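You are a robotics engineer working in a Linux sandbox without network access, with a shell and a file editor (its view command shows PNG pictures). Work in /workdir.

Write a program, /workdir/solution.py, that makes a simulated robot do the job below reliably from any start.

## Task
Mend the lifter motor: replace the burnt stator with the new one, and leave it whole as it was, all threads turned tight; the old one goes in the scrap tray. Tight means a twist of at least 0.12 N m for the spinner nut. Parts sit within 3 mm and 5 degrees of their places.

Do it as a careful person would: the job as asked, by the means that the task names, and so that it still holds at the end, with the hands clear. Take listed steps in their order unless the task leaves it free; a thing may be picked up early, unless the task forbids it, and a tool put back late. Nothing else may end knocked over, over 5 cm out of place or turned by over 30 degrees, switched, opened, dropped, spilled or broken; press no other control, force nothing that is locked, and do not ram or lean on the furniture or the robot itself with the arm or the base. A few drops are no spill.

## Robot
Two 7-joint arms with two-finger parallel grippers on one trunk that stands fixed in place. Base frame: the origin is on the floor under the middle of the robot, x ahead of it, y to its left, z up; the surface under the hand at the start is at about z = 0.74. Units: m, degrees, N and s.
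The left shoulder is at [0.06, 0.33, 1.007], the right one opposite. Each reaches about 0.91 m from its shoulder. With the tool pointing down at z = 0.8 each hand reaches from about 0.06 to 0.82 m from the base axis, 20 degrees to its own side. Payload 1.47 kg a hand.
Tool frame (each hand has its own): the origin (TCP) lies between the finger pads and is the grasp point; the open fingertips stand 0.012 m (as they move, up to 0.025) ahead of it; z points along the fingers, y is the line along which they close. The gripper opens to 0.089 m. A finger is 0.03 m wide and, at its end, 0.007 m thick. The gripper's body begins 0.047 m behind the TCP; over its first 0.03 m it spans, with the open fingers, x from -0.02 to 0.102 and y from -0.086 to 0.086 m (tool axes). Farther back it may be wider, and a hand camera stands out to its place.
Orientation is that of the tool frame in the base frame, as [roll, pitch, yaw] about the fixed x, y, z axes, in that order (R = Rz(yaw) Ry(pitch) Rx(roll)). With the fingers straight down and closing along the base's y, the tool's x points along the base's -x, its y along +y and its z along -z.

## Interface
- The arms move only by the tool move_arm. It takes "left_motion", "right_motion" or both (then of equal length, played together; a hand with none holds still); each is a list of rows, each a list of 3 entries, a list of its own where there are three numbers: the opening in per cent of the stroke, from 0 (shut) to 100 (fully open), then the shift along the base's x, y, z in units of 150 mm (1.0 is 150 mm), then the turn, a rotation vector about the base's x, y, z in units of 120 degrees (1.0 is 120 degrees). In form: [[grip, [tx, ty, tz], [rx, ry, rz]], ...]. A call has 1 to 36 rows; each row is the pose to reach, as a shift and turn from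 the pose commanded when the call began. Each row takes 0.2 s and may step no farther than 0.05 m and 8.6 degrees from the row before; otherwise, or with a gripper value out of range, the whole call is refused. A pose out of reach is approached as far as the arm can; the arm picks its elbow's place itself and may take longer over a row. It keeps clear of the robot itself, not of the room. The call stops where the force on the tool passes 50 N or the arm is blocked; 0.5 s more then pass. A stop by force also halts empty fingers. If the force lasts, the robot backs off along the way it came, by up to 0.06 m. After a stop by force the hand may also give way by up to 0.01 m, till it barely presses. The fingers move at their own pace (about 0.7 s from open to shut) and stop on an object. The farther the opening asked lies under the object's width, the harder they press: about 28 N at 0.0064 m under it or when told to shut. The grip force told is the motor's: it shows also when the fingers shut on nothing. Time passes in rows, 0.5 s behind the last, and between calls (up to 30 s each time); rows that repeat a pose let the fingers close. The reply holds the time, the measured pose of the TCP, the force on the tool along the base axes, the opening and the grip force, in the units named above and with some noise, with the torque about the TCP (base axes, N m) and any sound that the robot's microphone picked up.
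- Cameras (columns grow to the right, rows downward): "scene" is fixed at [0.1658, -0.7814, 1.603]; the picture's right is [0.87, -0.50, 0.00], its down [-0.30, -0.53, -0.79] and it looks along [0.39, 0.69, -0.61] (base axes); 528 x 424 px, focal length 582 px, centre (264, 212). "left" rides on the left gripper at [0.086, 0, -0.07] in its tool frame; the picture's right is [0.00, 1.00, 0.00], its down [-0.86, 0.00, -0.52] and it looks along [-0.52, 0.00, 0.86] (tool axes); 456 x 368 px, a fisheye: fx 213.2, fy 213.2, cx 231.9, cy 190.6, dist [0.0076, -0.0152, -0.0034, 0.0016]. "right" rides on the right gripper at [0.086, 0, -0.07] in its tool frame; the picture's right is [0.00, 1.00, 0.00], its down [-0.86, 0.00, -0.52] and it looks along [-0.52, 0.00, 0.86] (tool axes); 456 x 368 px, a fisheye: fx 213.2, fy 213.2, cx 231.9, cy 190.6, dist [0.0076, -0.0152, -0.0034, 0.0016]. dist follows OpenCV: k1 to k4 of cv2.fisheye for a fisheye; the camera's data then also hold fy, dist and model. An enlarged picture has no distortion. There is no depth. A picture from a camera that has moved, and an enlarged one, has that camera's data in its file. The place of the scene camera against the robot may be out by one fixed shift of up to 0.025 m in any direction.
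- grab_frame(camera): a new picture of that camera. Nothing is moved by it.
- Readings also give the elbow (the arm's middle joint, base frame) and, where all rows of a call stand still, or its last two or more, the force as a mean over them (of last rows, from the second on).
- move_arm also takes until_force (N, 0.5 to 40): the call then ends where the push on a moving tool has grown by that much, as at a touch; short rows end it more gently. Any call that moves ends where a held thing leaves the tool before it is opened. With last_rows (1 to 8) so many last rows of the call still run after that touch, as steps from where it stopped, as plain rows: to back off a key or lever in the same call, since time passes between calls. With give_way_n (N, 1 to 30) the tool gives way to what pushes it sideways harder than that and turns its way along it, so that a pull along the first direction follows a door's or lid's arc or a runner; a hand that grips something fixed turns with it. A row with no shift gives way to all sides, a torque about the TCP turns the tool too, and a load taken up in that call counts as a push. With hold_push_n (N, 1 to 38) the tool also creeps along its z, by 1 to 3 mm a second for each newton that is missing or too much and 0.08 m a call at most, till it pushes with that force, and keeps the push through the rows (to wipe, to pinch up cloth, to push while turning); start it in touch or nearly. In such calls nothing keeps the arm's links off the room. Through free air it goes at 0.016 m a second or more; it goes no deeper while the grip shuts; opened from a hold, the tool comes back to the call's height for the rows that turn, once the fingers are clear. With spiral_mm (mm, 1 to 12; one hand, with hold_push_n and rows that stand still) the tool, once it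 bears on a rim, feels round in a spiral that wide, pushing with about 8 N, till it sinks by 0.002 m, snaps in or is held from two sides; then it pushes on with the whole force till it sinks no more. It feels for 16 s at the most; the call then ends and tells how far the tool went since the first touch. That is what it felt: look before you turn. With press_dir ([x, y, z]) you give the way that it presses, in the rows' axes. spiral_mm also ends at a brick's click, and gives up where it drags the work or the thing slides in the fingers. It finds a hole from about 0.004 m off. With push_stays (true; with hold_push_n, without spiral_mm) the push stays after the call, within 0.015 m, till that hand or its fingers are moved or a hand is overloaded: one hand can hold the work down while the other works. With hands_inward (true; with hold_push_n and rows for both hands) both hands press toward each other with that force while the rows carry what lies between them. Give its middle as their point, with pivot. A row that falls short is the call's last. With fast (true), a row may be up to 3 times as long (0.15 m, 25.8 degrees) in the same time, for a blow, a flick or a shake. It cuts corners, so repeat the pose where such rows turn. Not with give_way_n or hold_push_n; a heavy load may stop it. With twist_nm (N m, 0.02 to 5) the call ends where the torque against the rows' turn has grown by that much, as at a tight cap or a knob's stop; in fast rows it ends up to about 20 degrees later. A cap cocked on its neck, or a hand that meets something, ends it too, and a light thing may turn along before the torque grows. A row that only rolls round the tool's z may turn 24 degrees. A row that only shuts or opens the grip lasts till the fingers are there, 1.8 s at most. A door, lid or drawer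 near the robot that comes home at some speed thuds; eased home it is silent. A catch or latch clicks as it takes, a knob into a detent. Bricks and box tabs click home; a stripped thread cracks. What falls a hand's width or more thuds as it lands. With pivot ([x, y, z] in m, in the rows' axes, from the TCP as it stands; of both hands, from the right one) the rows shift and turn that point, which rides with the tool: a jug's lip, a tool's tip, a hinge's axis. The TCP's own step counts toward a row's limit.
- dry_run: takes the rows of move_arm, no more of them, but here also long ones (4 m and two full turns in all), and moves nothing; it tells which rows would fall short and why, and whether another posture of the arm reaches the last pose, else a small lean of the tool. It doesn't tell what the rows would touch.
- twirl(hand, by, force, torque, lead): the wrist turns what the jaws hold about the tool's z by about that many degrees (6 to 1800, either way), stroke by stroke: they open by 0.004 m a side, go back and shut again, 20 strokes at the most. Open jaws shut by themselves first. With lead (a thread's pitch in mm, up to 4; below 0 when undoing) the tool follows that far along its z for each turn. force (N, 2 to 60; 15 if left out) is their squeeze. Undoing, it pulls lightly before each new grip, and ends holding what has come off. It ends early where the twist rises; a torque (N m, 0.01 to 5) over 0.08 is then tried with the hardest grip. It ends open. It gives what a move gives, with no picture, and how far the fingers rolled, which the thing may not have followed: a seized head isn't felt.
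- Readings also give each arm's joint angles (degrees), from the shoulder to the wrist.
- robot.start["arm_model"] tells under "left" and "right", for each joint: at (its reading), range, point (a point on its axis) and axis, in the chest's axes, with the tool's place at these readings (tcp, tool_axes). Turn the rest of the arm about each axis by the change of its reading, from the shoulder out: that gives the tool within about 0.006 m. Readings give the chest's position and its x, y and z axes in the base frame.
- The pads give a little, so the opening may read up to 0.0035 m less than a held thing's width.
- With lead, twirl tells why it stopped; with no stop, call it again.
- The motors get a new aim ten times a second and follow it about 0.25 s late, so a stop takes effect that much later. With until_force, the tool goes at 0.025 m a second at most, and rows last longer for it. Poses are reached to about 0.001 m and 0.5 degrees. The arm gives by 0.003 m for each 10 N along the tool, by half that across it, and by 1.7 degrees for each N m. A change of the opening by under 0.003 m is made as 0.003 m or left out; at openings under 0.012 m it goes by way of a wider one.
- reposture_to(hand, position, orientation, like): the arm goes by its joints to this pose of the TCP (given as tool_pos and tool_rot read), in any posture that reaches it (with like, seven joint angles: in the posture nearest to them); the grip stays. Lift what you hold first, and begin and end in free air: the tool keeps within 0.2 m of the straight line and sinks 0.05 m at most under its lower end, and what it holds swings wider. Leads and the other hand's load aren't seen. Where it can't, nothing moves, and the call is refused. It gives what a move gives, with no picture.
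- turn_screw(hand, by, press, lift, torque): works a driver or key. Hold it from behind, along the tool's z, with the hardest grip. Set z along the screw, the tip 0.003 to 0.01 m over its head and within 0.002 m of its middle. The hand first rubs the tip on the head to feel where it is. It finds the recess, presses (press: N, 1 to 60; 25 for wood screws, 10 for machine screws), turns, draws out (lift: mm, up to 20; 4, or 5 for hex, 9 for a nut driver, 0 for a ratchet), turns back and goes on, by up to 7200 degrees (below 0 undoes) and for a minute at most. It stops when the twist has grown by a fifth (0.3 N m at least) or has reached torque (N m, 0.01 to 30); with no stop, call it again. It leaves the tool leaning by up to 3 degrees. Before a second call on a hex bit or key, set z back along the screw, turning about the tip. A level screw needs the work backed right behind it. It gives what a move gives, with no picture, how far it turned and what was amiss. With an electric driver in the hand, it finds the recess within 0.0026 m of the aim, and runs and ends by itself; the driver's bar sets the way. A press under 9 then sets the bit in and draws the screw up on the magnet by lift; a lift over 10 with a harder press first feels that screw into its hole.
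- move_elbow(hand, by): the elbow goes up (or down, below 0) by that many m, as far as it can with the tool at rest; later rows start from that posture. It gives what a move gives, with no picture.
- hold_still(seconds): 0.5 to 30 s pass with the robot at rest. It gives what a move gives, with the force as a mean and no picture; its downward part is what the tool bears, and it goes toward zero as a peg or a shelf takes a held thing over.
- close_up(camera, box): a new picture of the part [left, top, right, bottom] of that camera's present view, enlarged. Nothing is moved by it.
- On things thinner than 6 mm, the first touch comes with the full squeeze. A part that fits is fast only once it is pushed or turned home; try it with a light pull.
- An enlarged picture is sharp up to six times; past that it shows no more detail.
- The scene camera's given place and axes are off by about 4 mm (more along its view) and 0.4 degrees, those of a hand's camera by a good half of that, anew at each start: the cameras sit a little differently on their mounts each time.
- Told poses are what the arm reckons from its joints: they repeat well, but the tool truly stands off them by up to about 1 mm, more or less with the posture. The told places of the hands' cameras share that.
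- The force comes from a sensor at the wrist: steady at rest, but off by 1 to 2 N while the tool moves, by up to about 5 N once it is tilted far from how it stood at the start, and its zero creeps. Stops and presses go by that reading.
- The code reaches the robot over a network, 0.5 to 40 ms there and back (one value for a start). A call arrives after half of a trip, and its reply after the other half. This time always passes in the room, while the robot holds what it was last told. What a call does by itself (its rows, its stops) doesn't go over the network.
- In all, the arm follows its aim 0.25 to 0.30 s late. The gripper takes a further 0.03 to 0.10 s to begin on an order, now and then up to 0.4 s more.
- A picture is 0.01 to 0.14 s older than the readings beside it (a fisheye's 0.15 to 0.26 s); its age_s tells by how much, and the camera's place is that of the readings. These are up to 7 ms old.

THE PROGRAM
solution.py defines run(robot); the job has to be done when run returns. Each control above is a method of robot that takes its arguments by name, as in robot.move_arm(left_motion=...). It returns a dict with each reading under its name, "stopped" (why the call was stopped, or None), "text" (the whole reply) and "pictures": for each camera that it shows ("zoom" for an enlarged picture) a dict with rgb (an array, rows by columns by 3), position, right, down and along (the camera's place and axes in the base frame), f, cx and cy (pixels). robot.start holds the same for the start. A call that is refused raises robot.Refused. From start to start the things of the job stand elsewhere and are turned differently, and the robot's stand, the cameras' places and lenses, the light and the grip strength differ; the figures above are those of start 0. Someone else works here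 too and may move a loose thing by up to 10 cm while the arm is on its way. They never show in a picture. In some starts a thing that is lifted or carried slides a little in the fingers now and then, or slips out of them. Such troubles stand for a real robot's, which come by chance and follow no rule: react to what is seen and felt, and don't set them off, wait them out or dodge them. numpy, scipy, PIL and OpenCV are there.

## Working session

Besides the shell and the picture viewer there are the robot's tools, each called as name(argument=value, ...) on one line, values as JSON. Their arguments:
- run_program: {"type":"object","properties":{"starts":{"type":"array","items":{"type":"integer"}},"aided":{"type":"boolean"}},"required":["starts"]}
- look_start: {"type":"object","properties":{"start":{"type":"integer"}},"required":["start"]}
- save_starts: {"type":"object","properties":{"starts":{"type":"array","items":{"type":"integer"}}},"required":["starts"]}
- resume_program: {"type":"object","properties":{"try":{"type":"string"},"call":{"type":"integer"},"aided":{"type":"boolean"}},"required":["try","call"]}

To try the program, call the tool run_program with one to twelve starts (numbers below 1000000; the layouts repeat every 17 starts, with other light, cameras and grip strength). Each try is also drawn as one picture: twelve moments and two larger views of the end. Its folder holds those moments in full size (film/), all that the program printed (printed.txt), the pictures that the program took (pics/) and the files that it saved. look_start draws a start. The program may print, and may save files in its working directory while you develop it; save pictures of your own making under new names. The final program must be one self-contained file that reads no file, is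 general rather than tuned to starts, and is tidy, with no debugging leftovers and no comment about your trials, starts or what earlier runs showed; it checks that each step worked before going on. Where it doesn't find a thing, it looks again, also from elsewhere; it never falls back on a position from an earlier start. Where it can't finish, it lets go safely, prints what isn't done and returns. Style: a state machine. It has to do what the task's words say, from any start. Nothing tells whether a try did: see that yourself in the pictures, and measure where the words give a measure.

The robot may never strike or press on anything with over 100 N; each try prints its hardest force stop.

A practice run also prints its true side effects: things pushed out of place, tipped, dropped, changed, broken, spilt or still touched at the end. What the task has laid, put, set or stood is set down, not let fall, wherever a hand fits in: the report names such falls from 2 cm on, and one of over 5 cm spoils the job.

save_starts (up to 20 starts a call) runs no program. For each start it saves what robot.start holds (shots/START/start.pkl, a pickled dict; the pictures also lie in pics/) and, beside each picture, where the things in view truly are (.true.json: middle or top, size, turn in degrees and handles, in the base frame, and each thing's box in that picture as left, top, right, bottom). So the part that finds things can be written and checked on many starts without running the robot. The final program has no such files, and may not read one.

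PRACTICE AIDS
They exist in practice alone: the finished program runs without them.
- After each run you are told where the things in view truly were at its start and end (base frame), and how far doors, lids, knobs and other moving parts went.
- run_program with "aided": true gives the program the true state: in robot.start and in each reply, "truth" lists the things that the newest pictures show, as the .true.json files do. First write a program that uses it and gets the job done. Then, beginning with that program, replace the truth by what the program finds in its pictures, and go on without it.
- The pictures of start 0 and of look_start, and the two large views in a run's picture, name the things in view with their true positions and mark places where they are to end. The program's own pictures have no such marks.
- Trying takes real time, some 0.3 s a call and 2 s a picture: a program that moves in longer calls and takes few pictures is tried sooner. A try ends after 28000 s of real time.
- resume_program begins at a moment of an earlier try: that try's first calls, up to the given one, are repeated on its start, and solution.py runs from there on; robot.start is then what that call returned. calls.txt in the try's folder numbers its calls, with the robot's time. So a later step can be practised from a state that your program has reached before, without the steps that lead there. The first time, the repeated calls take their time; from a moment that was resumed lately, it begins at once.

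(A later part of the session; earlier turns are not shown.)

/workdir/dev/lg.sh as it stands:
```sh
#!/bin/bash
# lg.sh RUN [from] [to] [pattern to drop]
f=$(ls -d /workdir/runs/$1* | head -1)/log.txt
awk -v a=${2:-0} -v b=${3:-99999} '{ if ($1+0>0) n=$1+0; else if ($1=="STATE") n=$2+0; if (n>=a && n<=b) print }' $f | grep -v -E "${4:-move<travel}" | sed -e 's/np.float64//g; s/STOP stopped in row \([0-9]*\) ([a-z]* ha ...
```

```bash
cd /workdir; dev/lg.sh 017 141 300 "move<travel|feel<lower|grip<rel"
```

```text
 141 move<slide_on<fit L 5 [0.6386, 0.131, 0.8423] [180.0, -15.5, -29.4] J7 27.8 F [-0.35, 0.04, -0.21] g 0.0347 
 142 FIT measure_hold new stator 0.80 [0.641 0.1295 0.8123] tilt 0.3 yaw 150.6 moved [-0. -0.3 0.2] err [ 0. -0.5 -0.7] tt 0 yaw 120.0
 143 move<slide_on<fit L 4 [0.6383, 0.1313, 0.8296] [180.0, -15.5, -29.4] J7 28.4 F [-0.45, -0.08, -0.2] g 0.0347 
 144 move<slide_on<fit L 4 [0.6384, 0.1312, 0.8273] [180.0, -15.5, -29.4] J7 28.5 F [-0.5, -0.12, -0.14] g 0.0347 
 145 feel<slide_on<fit L 23 [0.6385, 0.1311, 0.8076] [180.0, -15.5, -29.4] J7 29.4 F [-0.5, -0.1, 0.7] g 0.0347 {'uf': 4} TOUCH21
 147 move<fit<_run_code L 4 [0.6383, 0.1307, 0.8423] [180.0, -15.5, -29.4] J7 27.8 F [-0.77, 0.02, 0.57] g 0.0476 
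STATE 147 FIT bell t 410.4
 PLAN bell ((14.5), 'left', 'head', 0, 'lean', 0, 'turn', (0.0))
 151 FIT sight bell 0.90 [0.56 0.2809 0.7536] tilt 0.1 yaw 14.9 moved [ 0.3 -1.2 0.2] err [-0. -0.1 -0.4] tt 0 yaw -75.0
 152 move<reach<take L 4 [0.5602, 0.2805, 0.8427] [179.9, -0.1, 0.0] J7 41.9 F [-0.41, -0.1, 0.2] g 0.0549 
 154 FIT sight bell 0.88 [0.56 0.2809 0.7534] tilt 0.1 yaw 14.8 moved [ 0. 0. -0.2] err [ 0.1 -0.1 -0.6] tt 0 yaw -75.0
 155 feel<reach<take L 16 [0.5599, 0.2809, 0.7817] [179.9, -0.1, 0.0] J7 44.8 F [-0.42, -0.14, 0.14] g 0.0549 {'uf': 4} 
 156 grip<grasp<take L 4 [0.5599, 0.2807, 0.7818] [179.9, -0.1, 0.0] J7 44.8 F [-0.43, -0.1, 0.26] g 0.0412 
 157 move<lift<take L 5 [0.56, 0.281, 0.8374] [179.9, -0.1, 0.0] J7 41.9 F [-0.62, -0.21, -0.06] g 0.0412 
 158 FIT measure_hold bell 0.59 [0.5598 0.2808 0.8093] tilt 0.5 yaw 15.0 moved [ 0.1 -0. 0.4] err [ 0. -0.2 -0.7] tt 0 yaw -75.0
 160 FIT measure_motor new stator 0.90 [0.6406 0.1298 0.7777] tilt 0.2 yaw 150.3 moved [ 0.1 -0.1 -0.2] err [-0.4 -0.2 -0.3] tt 0 yaw 120.0
 161 move<slide_on<fit L 5 [0.6408, 0.1302, 0.8382] [-179.8, -0.9, -14.6] J7 34.8 F [-0.24, -0.21, -0.34] g 0.0412 
 162 FIT measure_hold bell 0.70 [0.6412 0.1298 0.8101] tilt 0.5 yaw 0.4 moved [ 0. -0.1 0.1] err [ 0. -0.2 0.1] tt 1 yaw -90.0
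 163 move<slide_on<fit L 4 [0.6399, 0.1301, 0.8278] [-179.9, -0.9, -14.6] J7 35.2 F [-0.39, -0.09, -0.38] g 0.0412 
 164 move<slide_on<fit L 4 [0.6401, 0.1301, 0.8257] [-179.8, -0.9, -14.6] J7 35.2 F [-0.34, -0.17, -0.2] g 0.0412 
 165 feel<slide_on<fit L 21 [0.6399, 0.1298, 0.8101] [-179.9, -0.8, -14.6] J7 35.7 F [-0.8, -0.1, 0.9] g 0.0412 {'uf': 4} TOUCH17
 166 feel<snap_on<fit L 14 [0.6405, 0.1293, 0.8089] [-179.8, -1.0, -14.5] J7 35.9 F [-8.13, 4.81, 18.24] g 0.0412 {'uf': 22} 
 168 move<fit<_run_code L 5 [0.64, 0.1298, 0.8582] [-179.9, -0.9, -14.6] J7 34.3 F [-0.54, 0.0, 0.35] g 0.0552 
PRINT Setback while trying to fit the bell: the left arm fell short of its goal.
 169 move<recover<_run_code L 4 [0.6407, 0.13, 0.8699] [-179.9, -0.9, -14.6] J7 33.9 F [-0.53, 0.04, 0.22] g 0.0552 
STATE 169 FIT propeller t 445.7
 PLAN propeller ((20.1), 'left', 'head', 270, 'lean', 0, 'turn', (0.0))
 173 FIT sight propeller 0.84 [0.6812 0.0702 0.7537] tilt 0.9 yaw 89.9 moved [ 0.4 0. -0.5] err [ 0.3 -0.8 -0.3] tt 0 yaw -89.0
 175 move<reach<take L 4 [0.6821, 0.0702, 0.8696] [180.0, 0.2, -90.0] J7 -43.6 F [-0.25, -0.07, 0.02] g 0.0308 
 177 FIT sight propeller 0.92 [0.6812 0.0695 0.7553] tilt 0.7 yaw 89.8 moved [-0.1 -0.7 1.6] err [ 0.2 -1.6 1.3] tt 0 yaw -89.0
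 179 move<reach<take L 4 [0.6811, 0.07, 0.812] [180.0, 0.2, -90.0] J7 -41.9 F [-0.36, 0.01, 0.14] g 0.0308 
 180 feel<reach<take L 15 [0.6813, 0.0696, 0.7824] [180.0, 0.2, -90.0] J7 -41.4 F [-0.32, 0.05, 0.13] g 0.0308 {'uf': 4} 
 181 grip<grasp<take L 4 [0.6813, 0.0696, 0.7824] [180.0, 0.2, -90.0] J7 -41.4 F [-0.38, 0.03, 0.14] g 0.0179 
 182 move<lift<take L 6 [0.6816, 0.0694, 0.8701] [180.0, 0.2, -90.0] J7 -43.4 F [-0.36, 0.08, 0.22] g 0.0179 
 183 FIT measure_hold propeller 0.77 [0.6817 0.0698 0.8423] tilt 1.0 yaw 90.0 moved [-0.3 0.3 -0.8] err [-0.3 -1.3 0.3] tt 0 yaw -89.0
 185 FIT measure_motor bell 0.90 [0.6415 0.1293 0.782 ] tilt 0.3 yaw 0.0 moved [ 0.9 -0.5 1.3] err [ 0.4 -0.8 0. ] tt 0 yaw -90.0
 186 move<slide_on<fit L 5 [0.6416, 0.1294, 0.8705] [-180.0, -0.5, -90.6] J7 -40.5 F [-0.09, 0.0, 0.12] g 0.0179 
 187 FIT measure_hold propeller 0.74 [0.6416 0.1299 0.8421] tilt 0.6 yaw 89.4 moved [ 0.1 0.5 -0.4] err [ 0.6 -0.1 0.1] tt 1 yaw -89.0
 188 move<slide_on<fit L 4 [0.6417, 0.1291, 0.8616] [179.8, -1.0, -90.6] J7 -40.5 F [-0.32, 0.02, 0.0] g 0.0179 
 189 move<slide_on<fit L 4 [0.6419, 0.1291, 0.8594] [179.8, -1.0, -90.6] J7 -40.4 F [-0.43, 0.08, 0.1] g 0.0179 
 190 feel<slide_on<fit L 29 [0.6418, 0.1291, 0.8541] [179.8, -1.0, -90.6] J7 -40.3 F [-0.6, 0.0, -0.1] g 0.0179 {'uf': 4} TOUCH8
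 191 move<slide_on<fit L 4 [0.6418, 0.1292, 0.8594] [179.8, -1.0, -90.6] J7 -40.4 F [-0.38, -0.12, -0.04] g 0.0179 
 192 move<slide_on<fit L 4 [0.641, 0.1284, 0.8595] [179.8, -1.0, -90.6] J7 -40.3 F [-0.32, -0.01, -0.08] g 0.0179 
 193 feel<slide_on<fit L 29 [0.6418, 0.1282, 0.8548] [179.8, -1.0, -90.6] J7 -40.3 F [-0.5, 0.4, 1.0] g 0.0179 {'uf': 4} TOUCH7
 194 move<slide_on<fit L 4 [0.6413, 0.1277, 0.8593] [179.8, -1.0, -90.6] J7 -40.3 F [-0.34, 0.09, -0.09] g 0.0179 
 195 move<slide_on<fit L 4 [0.6414, 0.13, 0.8591] [179.8, -1.0, -90.6] J7 -40.4 F [-0.4, -0.01, -0.03] g 0.0179 
 196 feel<slide_on<fit L 29 [0.6415, 0.1295, 0.8546] [179.8, -1.0, -90.6] J7 -40.3 F [-0.5, 0.2, 0.8] g 0.0179 {'uf': 4} TOUCH8
 197 move<slide_on<fit L 4 [0.6418, 0.1303, 0.859] [179.8, -1.0, -90.6] J7 -40.6 F [-0.35, -0.01, 0.08] g 0.0179 
 198 move<slide_on<fit L 4 [0.6425, 0.1292, 0.8593] [179.8, -1.0, -90.6] J7 -40.5 F [-0.3, -0.06, 0.02] g 0.0179 
 199 feel<slide_on<fit L 29 [0.6423, 0.129, 0.8553] [179.8, -1.0, -90.6] J7 -40.4 F [-0.6, 0.0, 0.8] g 0.0179 {'uf': 4} TOUCH8
 200 move<slide_on<fit L 4 [0.6424, 0.129, 0.859] [179.8, -1.0, -90.6] J7 -40.5 F [-0.33, 0.08, 0.04] g 0.0179 
 201 move<slide_on<fit L 4 [0.641, 0.1293, 0.8588] [179.8, -1.0, -90.6] J7 -40.3 F [-0.33, 0.06, 0.02] g 0.0179 
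 202 feel<slide_on<fit L 29 [0.6406, 0.1293, 0.8322] [179.8, -1.0, -90.6] J7 -39.7 F [-0.5, 0.0, 0.9] g 0.0179 {'uf': 4} TOUCH26
 204 move<fit<_run_code L 4 [0.6407, 0.1298, 0.8713] [179.8, -1.0, -90.6] J7 -40.7 F [-0.54, 0.03, 0.48] g 0.0308 
STATE 204 FIT washer t 499.6
 PLAN washer ((10.3), 'left', 'head', 0, 'lean', 0, 'turn', (0.0))
 208 FIT sight washer 0.96 [0.5796 0.0001 0.7535] tilt 0.1 yaw -15.0 moved [-0. -0.3 0.4] err [-0.4 0.1 -0.5] tt 0 yaw -95.0
 210 FIT sight washer 0.89 [0.5802 0.0001 0.7544] tilt 0.4 yaw -15.0 moved [ 0.6 -0.1 0.9] err [0.2 0.1 0.4] tt 0 yaw -95.0
 211 move<reach<take L 4 [0.5805, -0.0001, 0.8107] [180.0, 0.3, -0.1] J7 59.7 F [-0.3, 0.09, 0.17] g 0.0353 
 212 feel<reach<take L 16 [0.5803, -0.0, 0.7806] [180.0, 0.3, -0.1] J7 60.7 F [-0.34, -0.14, 0.16] g 0.0353 {'uf': 4} 
 213 grip<grasp<take L 4 [0.5803, -0.0, 0.7806] [180.0, 0.3, -0.1] J7 60.7 F [-0.35, -0.16, 0.19] g 0.0221 
 214 move<lift<take L 6 [0.5796, -0.0002, 0.8708] [180.0, 0.3, -0.1] J7 58.2 F [-0.5, 0.03, 0.24] g 0.0221 
 215 FIT measure_hold washer 0.73 [ 0.5782 -0. 0.8441] tilt 0.5 yaw -15.1 moved [-1. 0.1 -1. ] err [-0.8 -0. -0.9] tt 1 yaw -96.0
 217 FIT measure_motor bell 0.58 [0.6406 0.1291 0.7822] tilt 0.3 yaw -0.3 moved [-0.9 -0.2 0.1] err [-0.3 -0.8 0.2] tt 0 yaw -90.0
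 218 move<slide_on<fit L 5 [0.6414, 0.1293, 0.8707] [-179.8, 0.1, 14.8] J7 59.0 F [-0.12, -0.03, 0.0] g 0.0221 
 219 FIT measure_hold washer 0.71 [0.6404 0.1289 0.8435] tilt 0.5 yaw -0.2 moved [ 0.1 -0.1 0. ] err [-0.6 -1.1 -1.5] tt 2 yaw -81.0
 220 move<slide_on<fit L 4 [0.6416, 0.1289, 0.8604] [179.9, -0.2, 14.8] J7 59.5 F [-0.3, -0.04, -0.07] g 0.0221 
 221 move<slide_on<fit L 4 [0.6414, 0.1289, 0.8583] [179.9, -0.2, 14.8] J7 59.6 F [-0.43, -0.09, 0.03] g 0.0221 
 222 feel<slide_on<fit L 21 [0.6415, 0.129, 0.8403] [179.9, -0.1, 14.8] J7 60.2 F [-0.5, -0.1, 0.7] g 0.0221 {'uf': 4} TOUCH19
 224 move<fit<_run_code L 4 [0.6413, 0.129, 0.8712] [179.9, -0.2, 14.8] J7 59.3 F [-0.53, -0.04, 0.51] g 0.0347 
STATE 224 FIT spinner nut t 533.1
 PLAN spinner nut ((2.8), 'left', 'head', -30, 'lean', 0, 'turn', (120.0))
 228 FIT sight spinner nut 0.97 [0.5608 0.0594 0.7541] tilt 0.1 yaw 105.0 moved [ 0.7 -0.5 -0.5] err [-0.2 -0.5 0.6] tt 0 yaw -81.0
 229 move<reach<take L 4 [0.561, 0.0595, 0.8709] [180.0, 0.3, -30.1] J7 26.9 F [-0.42, -0.17, -0.01] g 0.0325 
 231 FIT sight spinner nut 0.90 [0.5604 0.0593 0.7538] tilt 1.0 yaw 105.0 moved [-0.5 -0.2 -0.3] err [-0.8 -0.6 0.3] tt 0 yaw -81.0
 232 move<reach<take L 4 [0.5607, 0.0597, 0.8122] [180.0, 0.3, -30.1] J7 29.5 F [-0.47, -0.15, 0.18] g 0.0325 
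 233 feel<reach<take L 16 [0.5601, 0.059, 0.7815] [180.0, 0.3, -30.1] J7 30.8 F [-0.42, -0.18, 0.17] g 0.0325 {'uf': 4} 
 234 grip<grasp<take L 4 [0.5601, 0.059, 0.7815] [180.0, 0.3, -30.1] J7 30.8 F [-0.4, -0.16, 0.17] g 0.0196 
 235 move<lift<take L 6 [0.5598, 0.0593, 0.8711] [180.0, 0.3, -30.1] J7 27.5 F [-0.58, -0.1, 0.15] g 0.0196 
 236 FIT measure_hold spinner nut 0.30 [0.5599 0.0578 0.8424] tilt 8.6 yaw 104.9 moved [ 0.2 -1.8 -0.9] err [-1.7 -1.2 -1.2] tt 0 yaw -81.0
PRINT Setback while trying to fit the spinner nut: the spinner nut sits badly in the fingers.
 239 FIT measure_hold spinner nut 0.53 [0.5805 0.0584 0.7793] tilt 5.2 yaw 104.9 moved [ 0.6 -0.4 1.7] err [ 1.5 -1.2 0.7] tt 0 yaw -81.0
 240 feel<set_down<park L 26 [0.5791, 0.0605, 0.7817] [180.0, -2.9, -30.1] J7 30.4 F [-0.6, -0.1, 0.2] g 0.0196 {'uf': 3} TOUCH18
 242 move<set_down<park L 6 [0.5791, 0.06, 0.8714] [-179.9, -3.5, -30.1] J7 27.2 F [-0.55, -0.08, 0.36] g 0.0328 
STATE 242 FIT spinner nut t 566.0
 PLAN spinner nut ((3.3), 'left', 'head', -30, 'lean', 0, 'turn', (120.0))
 246 FIT sight spinner nut 0.96 [0.5806 0.0596 0.7542] tilt 0.4 yaw 104.9 moved [-0.3 0.1 -1.4] err [-0.4 -0.4 0.7] tt 0 yaw -81.0
 247 move<reach<take L 4 [0.5801, 0.0593, 0.8706] [179.9, -0.4, -30.2] J7 24.4 F [-0.36, -0.36, -0.01] g 0.0333 
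 249 FIT sight spinner nut 0.89 [0.5805 0.0596 0.7535] tilt 0.8 yaw 104.9 moved [-0.1 -0. -0.8] err [-0.6 -0.3 -0. ] tt 0 yaw -81.0
 250 move<reach<take L 4 [0.581, 0.0593, 0.8116] [179.9, -0.4, -30.2] J7 26.8 F [-0.42, -0.22, 0.11] g 0.0333 
 251 feel<reach<take L 16 [0.5804, 0.0596, 0.7812] [179.9, -0.4, -30.2] J7 28.0 F [-0.35, -0.37, 0.19] g 0.0333 {'uf': 4} 
 252 grip<grasp<take L 4 [0.5804, 0.0597, 0.7813] [179.9, -0.4, -30.2] J7 28.0 F [-0.32, -0.34, 0.25] g 0.0196 
 253 move<lift<take L 6 [0.5803, 0.0601, 0.8711] [179.9, -0.4, -30.2] J7 24.9 F [-0.62, -0.26, 0.1] g 0.0196 
 254 FIT measure_hold spinner nut 0.56 [0.581 0.0591 0.8447] tilt 2.3 yaw 104.8 moved [ 0.5 -0.3 1.5] err [ 0.5 -1.1 1.2] tt 0 yaw -80.0
 256 FIT measure_motor bell 0.54 [0.6407 0.1295 0.7815] tilt 0.2 yaw -0.4 moved [ 0.1 0.4 -0.6] err [-0.2 -0.6 -0.5] tt 0 yaw -90.0
 257 move<slide_on<fit L 5 [0.6386, 0.1295, 0.8704] [-179.9, -3.0, -15.3] J7 30.3 F [-0.23, -0.45, -0.05] g 0.0196 
 258 FIT measure_hold spinner nut 0.56 [0.6411 0.1291 0.8452] tilt 2.2 yaw 119.7 moved [ 0.4 -0.1 0.9] err [ 1.5 -1.1 1.7] tt 3 yaw -66.0
 259 move<slide_on<fit L 4 [0.6374, 0.131, 0.8577] [179.8, -5.7, -15.3] J7 32.2 F [-0.35, -0.26, -0.21] g 0.0196 
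 260 move<slide_on<fit L 4 [0.6383, 0.1304, 0.8557] [179.8, -5.7, -15.3] J7 32.2 F [-0.65, -0.2, -0.09] g 0.0196 
 261 feel<slide_on<fit L 11 [0.6382, 0.1306, 0.8539] [179.8, -5.7, -15.3] J7 32.3 F [-0.4, -0.4, 0.7] g 0.0196 {'uf': 4} TOUCH6
PRINT Traceback (most recent call last):
 File "solution.py", line 1359, in run
 try: _EXPERIMENT(j) if _EXPERIMENT else j.run()
 ~~~~~^^
 File "solution.py", line 1115, in run
 self.handlers[state](part)
 ~~~~~~~~~~~~~~~~~~~~^^^^^^
 File "solution.py", line 1349, in _h
 return fn(part)
 File "solution.py", line 1246, in fit
 self.start_thread()
 ~~~~~~~~~~~~~~~~~^^
 File "solution.py", line 1279, in start_thread
 raise SystemExit
SystemExit

END 261 592.8
```

```bash
cd /workdir; ls; wc -l sol/*.py; cat sol/a_geo.py sol/b_vis.py
```

```text
dev
m.png
m0.png
m1.png
pics
runs
shots
sol
solution.py
start0
  103 sol/a_geo.py
  229 sol/b_vis.py
   76 sol/c_parts.py
  188 sol/d_arm.py
  171 sol/e_bench.py
  293 sol/f_work.py
  229 sol/g_job.py
 1289 total
"""Mend the lifter motor: strip it, swap the burnt stator for the new one, build it up again.

The job is a state machine (class Job). Every thing is measured by fitting its outline to
enlarged pictures of the hands' cameras, just before it is touched and again once it is held.
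Lengths are in metres (the parts' drawings in millimetres), angles in degrees.
"""
import itertools
from collections import Counter, namedtuple
from contextlib import suppress
from enum import Enum

import cv2
import numpy as np
from scipy.spatial.transform import Rotation

MM = 0.001
X, Y, UP = np.eye(3)


class Trouble(Exception):
    """A step did not work out; its state may be tried again."""


# ----------------------------------------------------------------------------- geometry

def norm(vectors):
    return np.linalg.norm(vectors, axis=-1)


def unit(vectors):
    return vectors / (norm(vectors)[..., None] + 1e-12)


def wrap(angle, period=360.0):
    return (angle + period / 2) % period - period / 2


def toward(angle):
    """The level unit vector(s) with that azimuth."""
    angle = np.radians(angle)
    return np.stack([np.cos(angle), np.sin(angle), 0.0 * angle], axis=-1)


def azimuth(vector):
    return np.degrees(np.arctan2(vector[1], vector[0]))


def angle_between(a, b):
    return np.degrees(np.arctan2(norm(np.cross(a, b)), a @ b))


def turn(vector):
    """The rotation matrix of a rotation vector."""
    return Rotation.from_rotvec(vector, degrees=True).as_matrix()


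def turn_of(matrix):
    return Rotation.from_matrix(matrix).as_rotvec(degrees=True)


def align(a, b):
    """The smallest rotation that takes direction a to direction b."""
    pivot = np.cross(a, b)
    return turn(angle_between(a, b) * (unit(pivot) if norm(pivot) > 1e-9 else X))


class Pose:
    """A frame. A part's has its origin amid its underside and z along its axis."""

    def __init__(self, pos, rot=np.eye(3)):
        self.pos = np.array(pos, float)
        self.rot = rot

    def __call__(self, points):
        return self.pos + np.asarray(points) @ self.rot.T

    def __matmul__(self, other):
        return Pose(self(other.pos), self.rot @ other.rot)

    def __add__(self, shift):
        return Pose(self.pos + shift, self.rot)

    def inverse(self):
        return Pose(-self.rot.T @ self.pos, self.rot.T)

    def raised(self, height):
        return self + height * self.axis

    def upright(self):
        return Pose(self.pos, align(self.axis, UP) @ self.rot)

    @property
    def axis(self):
        return self.rot[:, 2]

    @property
    def tilt(self):
        return angle_between(self.axis, UP)

    @property
    def yaw(self):
        return azimuth(self.upright().rot[:, 0])


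# ----------------------------------------------------------------------------- vision

# Weights of R, G and B whose sum falls when an edge is crossed outward. ANY takes any edge.
BLUE, RED, GOLD = np.array([(-1, 0, 1), (1, -1.3, 0.3), (0, 1, -1)], float)
LIGHT, STEEL, DARK = np.array([(0.33, 0.33, 0.33), (0, 0, 1), (-1, 0, 0)], float)
ANY = np.zeros(3)
NEAR, ALL, FAR = 1, 0, -1

Colour = namedtuple("Colour", "hue spread saturation brightness")
Edge = namedtuple("Edge", "points tangents outward tints sides")
Fit = namedtuple("Fit", "pose support")


class View:
    """An enlarged picture with its pinhole camera and the pose of the hand that took it."""

    def __init__(self, picture, eye, tool):
        self.eye, self.tool = eye, tool
        self.axes = np.array([picture["right"], picture["down"], picture["along"]], float)
        self.focal = picture["f"]
        self.centre = np.array([picture["cx"], picture["cy"]])
        rgb = np.asarray(picture["rgb"], np.float32)
        gain = 200.0 / max(float(np.percentile(rgb.max(axis=2), 90)), 80.0)
        self.rgb = cv2.GaussianBlur(gain * rgb, (0, 0), 1.0)
        self.size = np.array(rgb.shape[1::-1])

    def project(self, points):
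        local = (points - self.eye) @ self.axes.T
        return self.centre + self.focal * local[..., :2] / local[..., 2:]

    def hit(self, pixel, height):
        """Where the ray through a pixel meets a level plane."""
        ray = np.append((np.array(pixel) - self.centre) / self.focal, 1.0) @ self.axes
        return self.eye + ray * (height - self.eye[2]) / ray[2]

    def scale(self, point):
        """Pixels per metre at that point."""
        return self.focal / ((point - self.eye) @ self.axes[2])

    def contains(self, pixels):
        return np.all((pixels > 1) & (pixels < self.size - 2), axis=-1)

    def shows(self, colour, points):
        """Whether the picture has that colour at each of a grid of points."""
        pixels = self.project(points)
        hue, saturation, value = cv2.split(cv2.cvtColor(sample(self.rgb, pixels), cv2.COLOR_RGB2HSV))
        return ((np.abs(wrap(hue - colour.hue)) <= colour.spread) & (saturation >= colour.saturation)
                & (value <= colour.brightness) & self.contains(pixels))

    def slopes(self, points, normals):
        """How fast each point's image runs along its normal as the point moves."""
        local = (points - self.eye) @ self.axes.T
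        radial = -np.sum(normals * local[:, :2], axis=1) / local[:, 2]
        return self.focal / local[:, 2:] * np.column_stack([normals, radial]) @ self.axes


def sample(image, pixels):
    pixels = pixels.astype(np.float32)
    return cv2.remap(image, pixels[..., 0], pixels[..., 1], cv2.INTER_LINEAR,
                     borderMode=cv2.BORDER_REPLICATE)


def edge(points, tangents, outward, tint, side=ALL):
    columns = np.broadcast_arrays(points * MM, tangents, outward, tint)
    return Edge(*columns, np.full(len(points), side))


def ring(radius, height, count=180):
    return radius * toward(np.arange(count) * 360.0 / count) + height * UP


def rim(radius, height, tint, side=ALL, count=40, centre=0.0):
    """A circular edge; side picks the half that is near to the camera or far from it."""
    outward = ring(1.0, 0.0, count)
    points = ring(radius, height, count) + centre
    return edge(points, np.cross(UP, outward), outward, tint, side)


def line(start, end, outward, tint, count=12):
    points = np.linspace(start, end, count)
    return edge(points, unit(points[-1] - points[0]), np.array(outward, float), tint)


class Outline:
    """What a thing shows in a picture: the silhouette of its convex hull, and edges on it."""

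    NORMALS = ring(1.0, 0.0, 90)[:, :2]

    def __init__(self, edges=(), hull=(), tint=ANY):
        self.edges = Edge(*map(np.concatenate, zip(*edges))) if edges else None
        self.hull = np.concatenate(hull) * MM if hull else None
        self.tint = tint

    def trace(self, pose, view):
        """Points of the outline in the room, with their image normals and their tints."""
        pieces = []
        if self.hull is not None:
            cloud = pose(self.hull)
            points = cloud[np.argmax(view.project(cloud) @ self.NORMALS.T, axis=0)]
            pieces.append((points, self.NORMALS, np.tile(self.tint, (len(points), 1))))
        if self.edges is not None:
            edges = self.edges
            seen = edges.sides * (edges.outward @ pose.inverse()(view.eye)) >= 0
            points = pose(edges.points[seen])
            tangents, outward = (
                view.project(points + 0.1 * MM * way[seen] @ pose.rot.T) - view.project(points)
                for way in (edges.tangents, edges.outward))
            normals = unit(tangents[:, ::-1] * [1, -1])
            normals *= np.sign(np.sum(normals * outward, axis=1))[:, None]
            pieces.append((points, normals, edges.tints[seen]))
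        return [np.concatenate(column) for column in zip(*pieces)]


def contrast(gradients, tints):
    """Strength of the expected kind of edge, from outward colour gradients (n, k, 3)."""
    tinted = -np.einsum("nkc,nc->nk", gradients, tints)
    return np.where(tints.any(axis=1)[:, None], tinted, 0.6 * norm(gradients))


def find_edges(view, pixels, normals, tints, span):
    """Offset along each normal to the best edge within span pixels, and whether there is one."""
    steps = np.arange(-span, span + 0.1, 0.5)
    colours = sample(view.rgb, pixels[:, None] + steps[:, None] * normals[:, None])
    strength = contrast(np.gradient(colours, 0.5, axis=1), tints)
    before, middle, after = strength[:, :-2], strength[:, 1:-1], strength[:, 2:]
    peaks = (middle >= before) & (middle > after) & (middle > 2.0)
    merit = peaks * np.sqrt(np.abs(middle)) * np.exp(-(steps[1:-1] / span) ** 2)
    best = np.arange(len(pixels)), np.argmax(merit, axis=1)
    bend = np.minimum(before[best] - 2 * middle[best] + after[best], -1e-6)
    offsets = steps[1:-1][best[1]] + 0.25 * np.clip((before[best] - after[best]) / bend, -1, 1)
    return offsets, peaks[best] & view.contains(pixels)


def slide(outline, view, guesses, radius):
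    """Slide each guessed pose across the picture to where its outline matches; best first."""
    span = radius * view.scale(guesses[0].pos)
    pitch = max(span / 16, 1.5)
    steps = np.arange(-span, span + 0.1, pitch)
    shifts = np.array(list(itertools.product(steps, steps)))
    soft = cv2.GaussianBlur(view.rgb, (0, 0), max(0.7 * pitch, 1.5))
    down, right = np.gradient(soft * max(0.7 * pitch, 1.5), axis=(0, 1))
    found = []
    for pose in guesses:
        points, normals, tints = (column[::2] for column in outline.trace(pose, view))
        pixels = view.project(points)[:, None] + shifts
        gradients = (sample(right, pixels) * normals[:, None, :1]
                     + sample(down, pixels) * normals[:, None, 1:])
        scores = np.mean(np.tanh(contrast(gradients, tints) / 12) * view.contains(pixels), axis=0)
        middle = points.mean(axis=0)
        moved = view.hit(view.project(middle) + shifts[np.argmax(scores)], middle[2])
        found.append((scores.max(), pose + (moved - middle)))
    return [pose for _, pose in sorted(found, key=lambda pair: -pair[0])]


def refine(outline, views, guess, spread, axes=None, spans=(10, 7, 5, 4, 3, 3)):
    """Fit a pose to the edges. spread: expected error along, then about, axes or the guess's."""
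    frame = np.kron(np.eye(2), guess.rot if axes is None else axes)
    spread = np.concatenate([spread[:3], np.radians(spread[3:])]) + 1e-7
    prior = frame @ np.diag(spread ** -2.0) @ frame.T
    pose, support = guess, 0.0
    for span in spans:
        rows, misses, matched = [], [], []
        for view in views:
            points, normals, tints = outline.trace(pose, view)
            offsets, found = find_edges(view, view.project(points), normals, tints, span)
            slopes = view.slopes(points, normals)
            rows.append(np.hstack([slopes, np.cross(points - pose.pos, slopes)])[found])
            misses.append(offsets[found])
            matched.append(found & (np.abs(offsets) < 1.5))
        rows, misses = np.concatenate(rows), np.concatenate(misses)
        support = float(np.mean(np.concatenate(matched)))
        drift = np.append(pose.pos - guess.pos, np.radians(turn_of(pose.rot @ guess.rot.T)))
        step = np.zeros(6)
        for _ in range(4):
            weights = 0.25 / (1 + ((misses - rows @ step) / (0.3 * span)) ** 2)
            step = np.linalg.solve(rows.T * weights @ rows + prior,
                                   rows.T * weights @ misses - prior @ drift)
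        pose = Pose(pose.pos + step[:3], turn(np.degrees(step[3:])) @ pose.rot)
    return Fit(pose, support)


def match(outline, view, guesses, radius, spread, axes=None, tries=4):
    """The best fit of an outline that lies within radius of one of the guessed poses."""
    starts = slide(outline, view, guesses, radius)[:tries]
    return max((refine(outline, [view], pose, spread, axes) for pose in starts),
               key=lambda fit: fit.support)



def patches(view, part, level):
    """Rough poses of the patches of a part's colour on a level plane, the likeliest first."""
    cell = 1.5 * MM
    columns, rows = np.meshgrid(np.arange(400), np.arange(400))
    corner = view.hit(view.centre, level) - 200 * cell * (X + Y)
    mask = view.shows(part.colour, corner + cell * np.dstack([columns, rows, 0 * rows]))

    def morph(image, operation, size):
        disc = cv2.getStructuringElement(cv2.MORPH_ELLIPSE, (int(size / cell) | 1,) * 2)
        return cv2.morphologyEx(image.astype(np.uint8), operation, disc)

    too_wide = morph(morph(mask, cv2.MORPH_OPEN, part.patch), cv2.MORPH_DILATE, 12 * MM)
    mask = morph(mask & (too_wide == 0), cv2.MORPH_CLOSE, 16 * MM)
    found = []
    for contour in cv2.findContours(mask, cv2.RETR_EXTERNAL, cv2.CHAIN_APPROX_SIMPLE)[0]:
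        middle, size, angle = cv2.minAreaRect(contour)
        misfit = norm(np.log((np.sort(size) + 1) * cell / [part.width, part.length]))
        yaw = angle if size[0] > size[1] else angle + 90.0
        found.append((misfit, Pose(corner + cell * np.append(middle, 0.0), turn(yaw * UP))))
    return [pose for misfit, pose in sorted(found, key=lambda pair: pair[0]) if misfit < 1.4]


def bearing(view, colour, centre, radii, period):
    """The azimuth in which a colour runs out from centre."""
    angles = np.arange(360.0)
    rays = centre + np.linspace(*radii, 30)[:, None, None] * toward(angles)
    cover = view.shows(colour, rays).reshape(-1, period).mean(axis=0)
    offsets = wrap(angles[:period] - angles[:period, None], period)
    peak = np.argmax(np.exp(-(offsets / 6.0) ** 2) @ cover)
    weights = cover * (np.abs(offsets[peak]) < period / 12 + 5)
    return angles[peak] + weights @ offsets[peak] / (weights.sum() + 1e-9)


def teeth(view, pose):
    """A stator's pose, turned by the least angle that puts a tooth on its x axis."""
    angles = np.arange(0.0, 360.0, 2.0)
    shades = sample(view.rgb, view.project(pose(0.0125 * toward(angles) + 0.013 * UP))[None])[0, :, 0]
    phase = np.angle(shades @ np.exp(12j * np.radians(angles)), deg=True) / 12
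    return pose @ Pose((0, 0, 0), turn(phase * UP))
```

```bash
cd /workdir; cat sol/c_parts.py sol/d_arm.py
```

```text
# ----------------------------------------------------------------------------- the things

def rings(*profile):
    return [ring(radius, height) for radius, height in profile]


def rounded_box(length, width, corner, height):
    """Points round a rectangle with rounded corners."""
    outward = ring(1.0, 0.0, 72)
    return corner * outward + np.sign(outward) * [length - corner, width - corner, 0] + height * UP


def box_rim(length, width, height, tint):
    """The straight stretches of a level rectangle's edge, given its half sizes."""
    edges = []
    for out, along, reach, span in ((X, Y, length, width - 7), (Y, X, width, length - 7)):
        for sign in (-1, 1):
            middle = sign * reach * out + height * UP
            edges.append(line(middle - span * along, middle + span * along, sign * out, tint, 24))
    return edges


def finger_outline(gap):
    """The edges of both fingers that a hand's camera sees, in the tool's frame."""
    edges = []
    for sign in (-1, 1):
        corner, mirror = np.array([0, sign * gap / 2, fingertip(gap)]) / MM, np.array([1, sign, 1])
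        for start, end, outward in (((16, 7.2, -5), (16, 7.2, -17), Y),
                                    ((15.4, 3, -1.35), (15.4, 6, -1.35), X),
                                    ((9, 0, -1.4), (-9, 0, -1.4), -Y),
                                    ((-14.2, 0, -6), (-14.2, 0, -14), -Y)):
            edges.append(line(corner + mirror * start, corner + mirror * end, mirror * outward, -LIGHT))
    return Outline(edges)


NUT_OUTLINE = Outline(hull=rings((9.9, 0.3), (9.9, 11.85), (9.4, 14), (8.67, 17), (6.96, 20),
                                 (4.6, 22.5), (1.5, 24.5)), tint=GOLD)
WASHER_OUTLINE = Outline([rim(4.4, 6, ANY, count=30), rim(10.6, 6, LIGHT, NEAR)],
                         rings((10.9, 0.1), (10.9, 5.6)), RED)
HUB_OUTLINE = Outline([rim(3.3, 10, -LIGHT, count=30), rim(8.85, 9.6, ANY, count=60),
                       rim(8.9, 0, -BLUE, NEAR)])
BELL_OUTLINE = Outline(
    [rim(3.71, 17.8, -BLUE, count=16, centre=14.05 * toward(60.0 * k + 30)) for k in range(6)]
    + [rim(9.04, 21.3, -BLUE, FAR), rim(2, 46, ANY, count=16), rim(3, 44.7, ANY, FAR, count=24)],
    rings((21.06, 0), (21.06, 16.1), (19.5, 17.8)), BLUE)
POST_OUTLINE = Outline([rim(6.06, 14.5, LIGHT, NEAR), rim(4.83, 17, LIGHT, FAR),
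                        rim(3.55, 17, ANY, NEAR), rim(21.07, -0.6, ANY, FAR, count=80)])
STATOR_HULL = rings((17.5, 1.8), (17.45, 12.2))
NEW_OUTLINE = Outline([rim(6.3, 14, ANY), rim(9, 13.4, STEEL, count=60),
                       rim(16, 12.3, -STEEL, count=80), rim(17.35, 12.2, ANY, NEAR, count=60)],
                      STATOR_HULL, ANY)
BURNT_OUTLINE = Outline([rim(6.3, 14, ANY), rim(9, 13.4, LIGHT), rim(16, 12.3, DARK)], STATOR_HULL, DARK)
TRAY_OUTLINE = Outline(box_rim(42, 32, 23.5, -LIGHT) + box_rim(44.9, 34.9, 23.5, RED),
                       [rounded_box(44.9, 34.9, 7, 23.5), rounded_box(43, 33, 7, 1)], RED)
BOARD_OUTLINE = Outline(box_rim(128, 208, -24, BLUE))

# patch: no patch of the part's colour is so wide. period: of its looks about its axis, 0 if round.
# seat: its underside over the stator's. depth: the fingertips over its underside in a grip.
Part = namedtuple("Part", "name outline colour patch length width height period seat depth")
NUT = Part("spinner nut", NUT_OUTLINE, Colour(38, 9, 0.62, 999), 0.04,
           0.0198, 0.0198, 0.025, 0, 0.041, 0.003)
WASHER = Part("washer", WASHER_OUTLINE, Colour(2, 11, 0.55, 999), 0.035,
              0.022, 0.022, 0.006, 0, 0.035, 0.001)
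PROPELLER = Part("propeller", HUB_OUTLINE, Colour(21, 7, 0.52, 999), 0.035,
                 0.2, 0.018, 0.010, 180, 0.025, 0.002)
BELL = Part("bell", BELL_OUTLINE, Colour(214, 16, 0.35, 999), 0.06,
            0.042, 0.042, 0.046, 60, 0.003, 0.005)
BURNT = Part("burnt stator", BURNT_OUTLINE, Colour(0, 180, 0.0, 70), 0.05,
             0.0346, 0.0346, 0.014, 30, 0.0, 0.003)
NEW = Part("new stator", NEW_OUTLINE, Colour(12, 18, 0.52, 999), 0.008,
           0.0346, 0.0346, 0.014, 30, 0.0, 0.003)
TRAY = Part("scrap tray", TRAY_OUTLINE, Colour(2, 11, 0.55, 999), 0.11,
            0.09, 0.07, 0.024, 180, None, None)
OLD_BUILD = [BURNT, BELL, PROPELLER, WASHER, NUT]
NEW_BUILD = [NEW, BELL, PROPELLER, WASHER, NUT]

# ----------------------------------------------------------------------------- the robot

STROKE = 0.0889
SETTLING_ROWS = 3
FINGER_HALF_WIDTH = 0.015


def fingertip(gap):
    """How far the fingertips stand ahead of the TCP; they swing on 55 mm links."""
    return np.sqrt(0.055 ** 2 - (gap / 2 - 0.009) ** 2) - 0.030


def hand_skin(gap):
    """Points on the fingers, knuckles, body and camera of a gripper, in the tool's frame."""
    tip, inner = fingertip(gap), gap / 2
    boxes = [((-0.015, inner, tip - 0.02), (0.015, inner + 0.0075, tip), 0.006),
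             ((-0.015, inner, -0.035), (0.015, inner + 0.015, tip - 0.02), 0.01),
             ((-0.02, 0, -0.077), (0.02, 0.05 + 0.4 * gap, -0.035), 0.014),
             ((-0.072, 0, -0.15), (0.04, 0.06, -0.095), 0.02),
             ((0.02, 0, -0.12), (0.11, 0.022, -0.047), 0.02)]
    half = np.array([point for low, high, pitch in boxes for point in itertools.product(
        *(np.linspace(a, b, int(np.ceil((b - a) / pitch)) + 1) for a, b in zip(low, high)))])
    return np.concatenate([half, half * [1, -1, 1]])


def tool_rot(heading, lean=0.0):
    """Fingers down and the camera's side toward heading; lean tips the fingers that way."""
    return turn(heading * UP) @ turn(-lean * Y) @ np.diag([1.0, -1.0, -1.0])


def heading_of(rot):
    return azimuth(rot[:, 1]) + 90.0


class Rig:
    """The robot's controls, and its latest readings."""

    def __init__(self, robot):
        self.robot = robot
        self.readings = robot.start

    def call(self, control, **arguments):
        try:
            reply = getattr(self.robot, control)(**arguments)
        except self.robot.Refused as refusal:
            raise Trouble(f"{control} was refused: {refusal}") from refusal
        if "left_tool_pos" in reply:
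            self.readings = reply
        return reply


class Arm:
    """One arm with its gripper and its camera."""

    def __init__(self, rig, side):
        self.rig, self.side = rig, side
        start = rig.robot.start
        chest = Pose(start["chest position"], np.array(start["chest axes"]).T)
        model = start["arm_model"][side]
        self.shoulder = chest(model["point"][0])
        self.roll_sense = -np.sign(np.dot(model["axis"][6], model["tool_axes"][2]))
        self.home = Pose(self.shoulder * [1, 1.09, 0] + [0.42, 0, 1.0], tool_rot(0, 15))
        self.aim = self.pose
        self.opening = self.gap
        self.lens = start["pictures"][side]
        lens_axes = np.array([self.lens[name] for name in ("right", "down", "along")]).T
        self.mount = self.pose.inverse() @ Pose(self.lens["position"], lens_axes)
        self.told_mounts = [self.mount.pos]

    def read(self, name):
        return self.rig.readings[f"{self.side}_{name}"]

    @property
    def pose(self):
        rot = Rotation.from_euler("xyz", self.read("tool_rot"), degrees=True).as_matrix()
        return Pose(self.read("tool_pos"), rot)

    @property
    def gap(self):
        return self.read("finger_gap")

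    @property
    def load(self):
        """The weight that hangs on the tool."""
        return -self.rig.readings.get(f"{self.side}_mean force", self.read("wrist_force"))[2]

    def holds(self, width):
        return self.opening == 0 and -3.5 * MM < self.gap - width < 2.5 * MM

    def outward(self, point):
        return azimuth(point - self.shoulder)

    def roll(self, pose):
        """Heading from the outward direction, which is about the last joint's angle."""
        return wrap(heading_of(pose.rot) - self.outward(pose.pos))

    def slack(self, pose):
        """How much farther the arm could stretch at that pose."""
        wrist = pose.raised(-0.247).pos - self.shoulder
        across = norm(np.cross(wrist, pose.axis)) - 0.076
        return 0.649 - np.hypot(wrist @ pose.axis, across)

    def path(self, goal, step):
        """Poses on the straight way to goal, rolling the way that the last joint allows."""
        start, joint = self.aim, self.roll_sense * self.read("joint angles")[6]
        first = self.outward(start.pos) + joint + wrap(self.roll(start) - joint)
        swing = self.outward(goal.pos) + self.roll(goal) - first
        if abs(wrap(swing)) < 2.0:
            swing = wrap(swing)
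        bend = turn_of(turn(-swing * UP) @ goal.rot @ start.rot.T)
        shift = goal.pos - start.pos
        count = int(np.ceil(max(norm(shift) / step, (abs(swing) + norm(bend)) / 8.0, 1.0)))
        poses = [Pose(start.pos + part * shift, turn(part * swing * UP) @ turn(part * bend) @ start.rot)
                 for part in np.arange(1, count + 1) / count]
        calls = int(np.ceil(max(count / 32, (abs(swing) + norm(bend)) / 160)))
        return np.array_split(np.array(poses, object), calls)

    def play(self, poses, **options):
        """One call of move_arm; keeps track of the commanded pose, which rows start from."""
        start = self.aim
        rows = [[100.0 * min(self.opening / STROKE, 1.0), ((pose.pos - start.pos) / 0.15).tolist(),
                 (turn_of(pose.rot @ start.rot.T) / 120.0).tolist()] for pose in poses]
        rows += rows[-1:] * SETTLING_ROWS
        reply = self.rig.call("move_arm", **{f"{self.side}_motion": rows}, **options)
        goal, reached = poses[-1], self.pose
        error = reached.pos - goal.pos
        if reply["stopped"]:
            way = unit(goal.pos - start.pos)
            goal = goal + (error @ way) * way
            error = reached.pos - goal.pos
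        if norm(error) > 2.5 * MM or norm(turn_of(reached.rot @ goal.rot.T)) > 1.5:
            self.aim = reached
        else:
            self.aim = goal if options else goal + 0.3 * error
        return reply

    def move(self, goal, step=0.04):
        """Move through free air."""
        if norm(goal.pos - self.aim.pos) < 0.3 * MM and norm(turn_of(goal.rot @ self.aim.rot.T)) < 0.3:
            return
        for poses in self.path(goal, step):
            stopped = self.play(poses)["stopped"]
            if stopped:
                raise Trouble(f"the {self.side} arm {stopped}")
            if norm(self.pose.pos - poses[-1].pos) > 4 * MM:
                raise Trouble(f"the {self.side} arm fell short of its goal")

    def feel(self, goal, force, step=1.5 * MM):
        """Creep to goal; tells whether something stopped the hand on the way."""
        return any(self.play(poses, until_force=force)["stopped"] for poses in self.path(goal, step))

    def grip(self, opening):
        self.opening = opening
        self.play([self.aim])

    def twirl(self, **arguments):
        reply = self.rig.call("twirl", hand=self.side, **arguments)
        self.aim = self.pose
        self.opening = 0.0 if self.read("grasp_force") > 5 else self.gap
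        return reply

    def calibrate(self):
        """Correct the camera's place on the hand by what it sees of the fingers."""
        view = self.look(self.pose(fingertip(self.gap) * UP), 0.12)
        outline, spread = finger_outline(self.gap), np.array([3 * MM] * 3 + [0] * 3)
        guesses = [view.tool + shift * unit(view.tool.pos - view.eye) for shift in (-3 * MM, 0, 3 * MM)]
        fit = match(outline, view, guesses, 6 * MM, spread)
        if fit.support < 0.5:
            raise Trouble(f"the {self.side} camera does not see its fingers")
        self.mount += -view.tool.inverse()(fit.pose.pos)

    def look(self, point, field):
        """An enlarged picture about a point, showing a square of that width there."""
        ray = (self.pose @ self.mount).inverse()(point)
        off_axis = np.radians(angle_between(ray, UP))
        pixel = [self.lens["cx"], self.lens["cy"]] + self.lens["f"] * off_axis * unit(ray[:2])
        size = np.array(self.lens["rgb"].shape[1::-1])
        half = int(np.clip(self.lens["f"] * np.arctan(field / 2 / norm(ray)), 36, size.min() / 2))
        middle = np.clip(np.round(pixel), half, size - half)
        box = [int(value) for value in np.append(middle - half, middle + half)]
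        picture = self.rig.call("close_up", camera=self.side, box=box)["pictures"]["zoom"]
        # The camera's told place is steadier than the tool's, so the tool is placed from it.
        told = self.pose
        self.told_mounts.append(told.inverse()(picture["position"]))
        tool = Pose(picture["position"] - told.rot @ np.mean(self.told_mounts, axis=0), told.rot)
        return View(picture, tool(self.mount.pos), tool)
```

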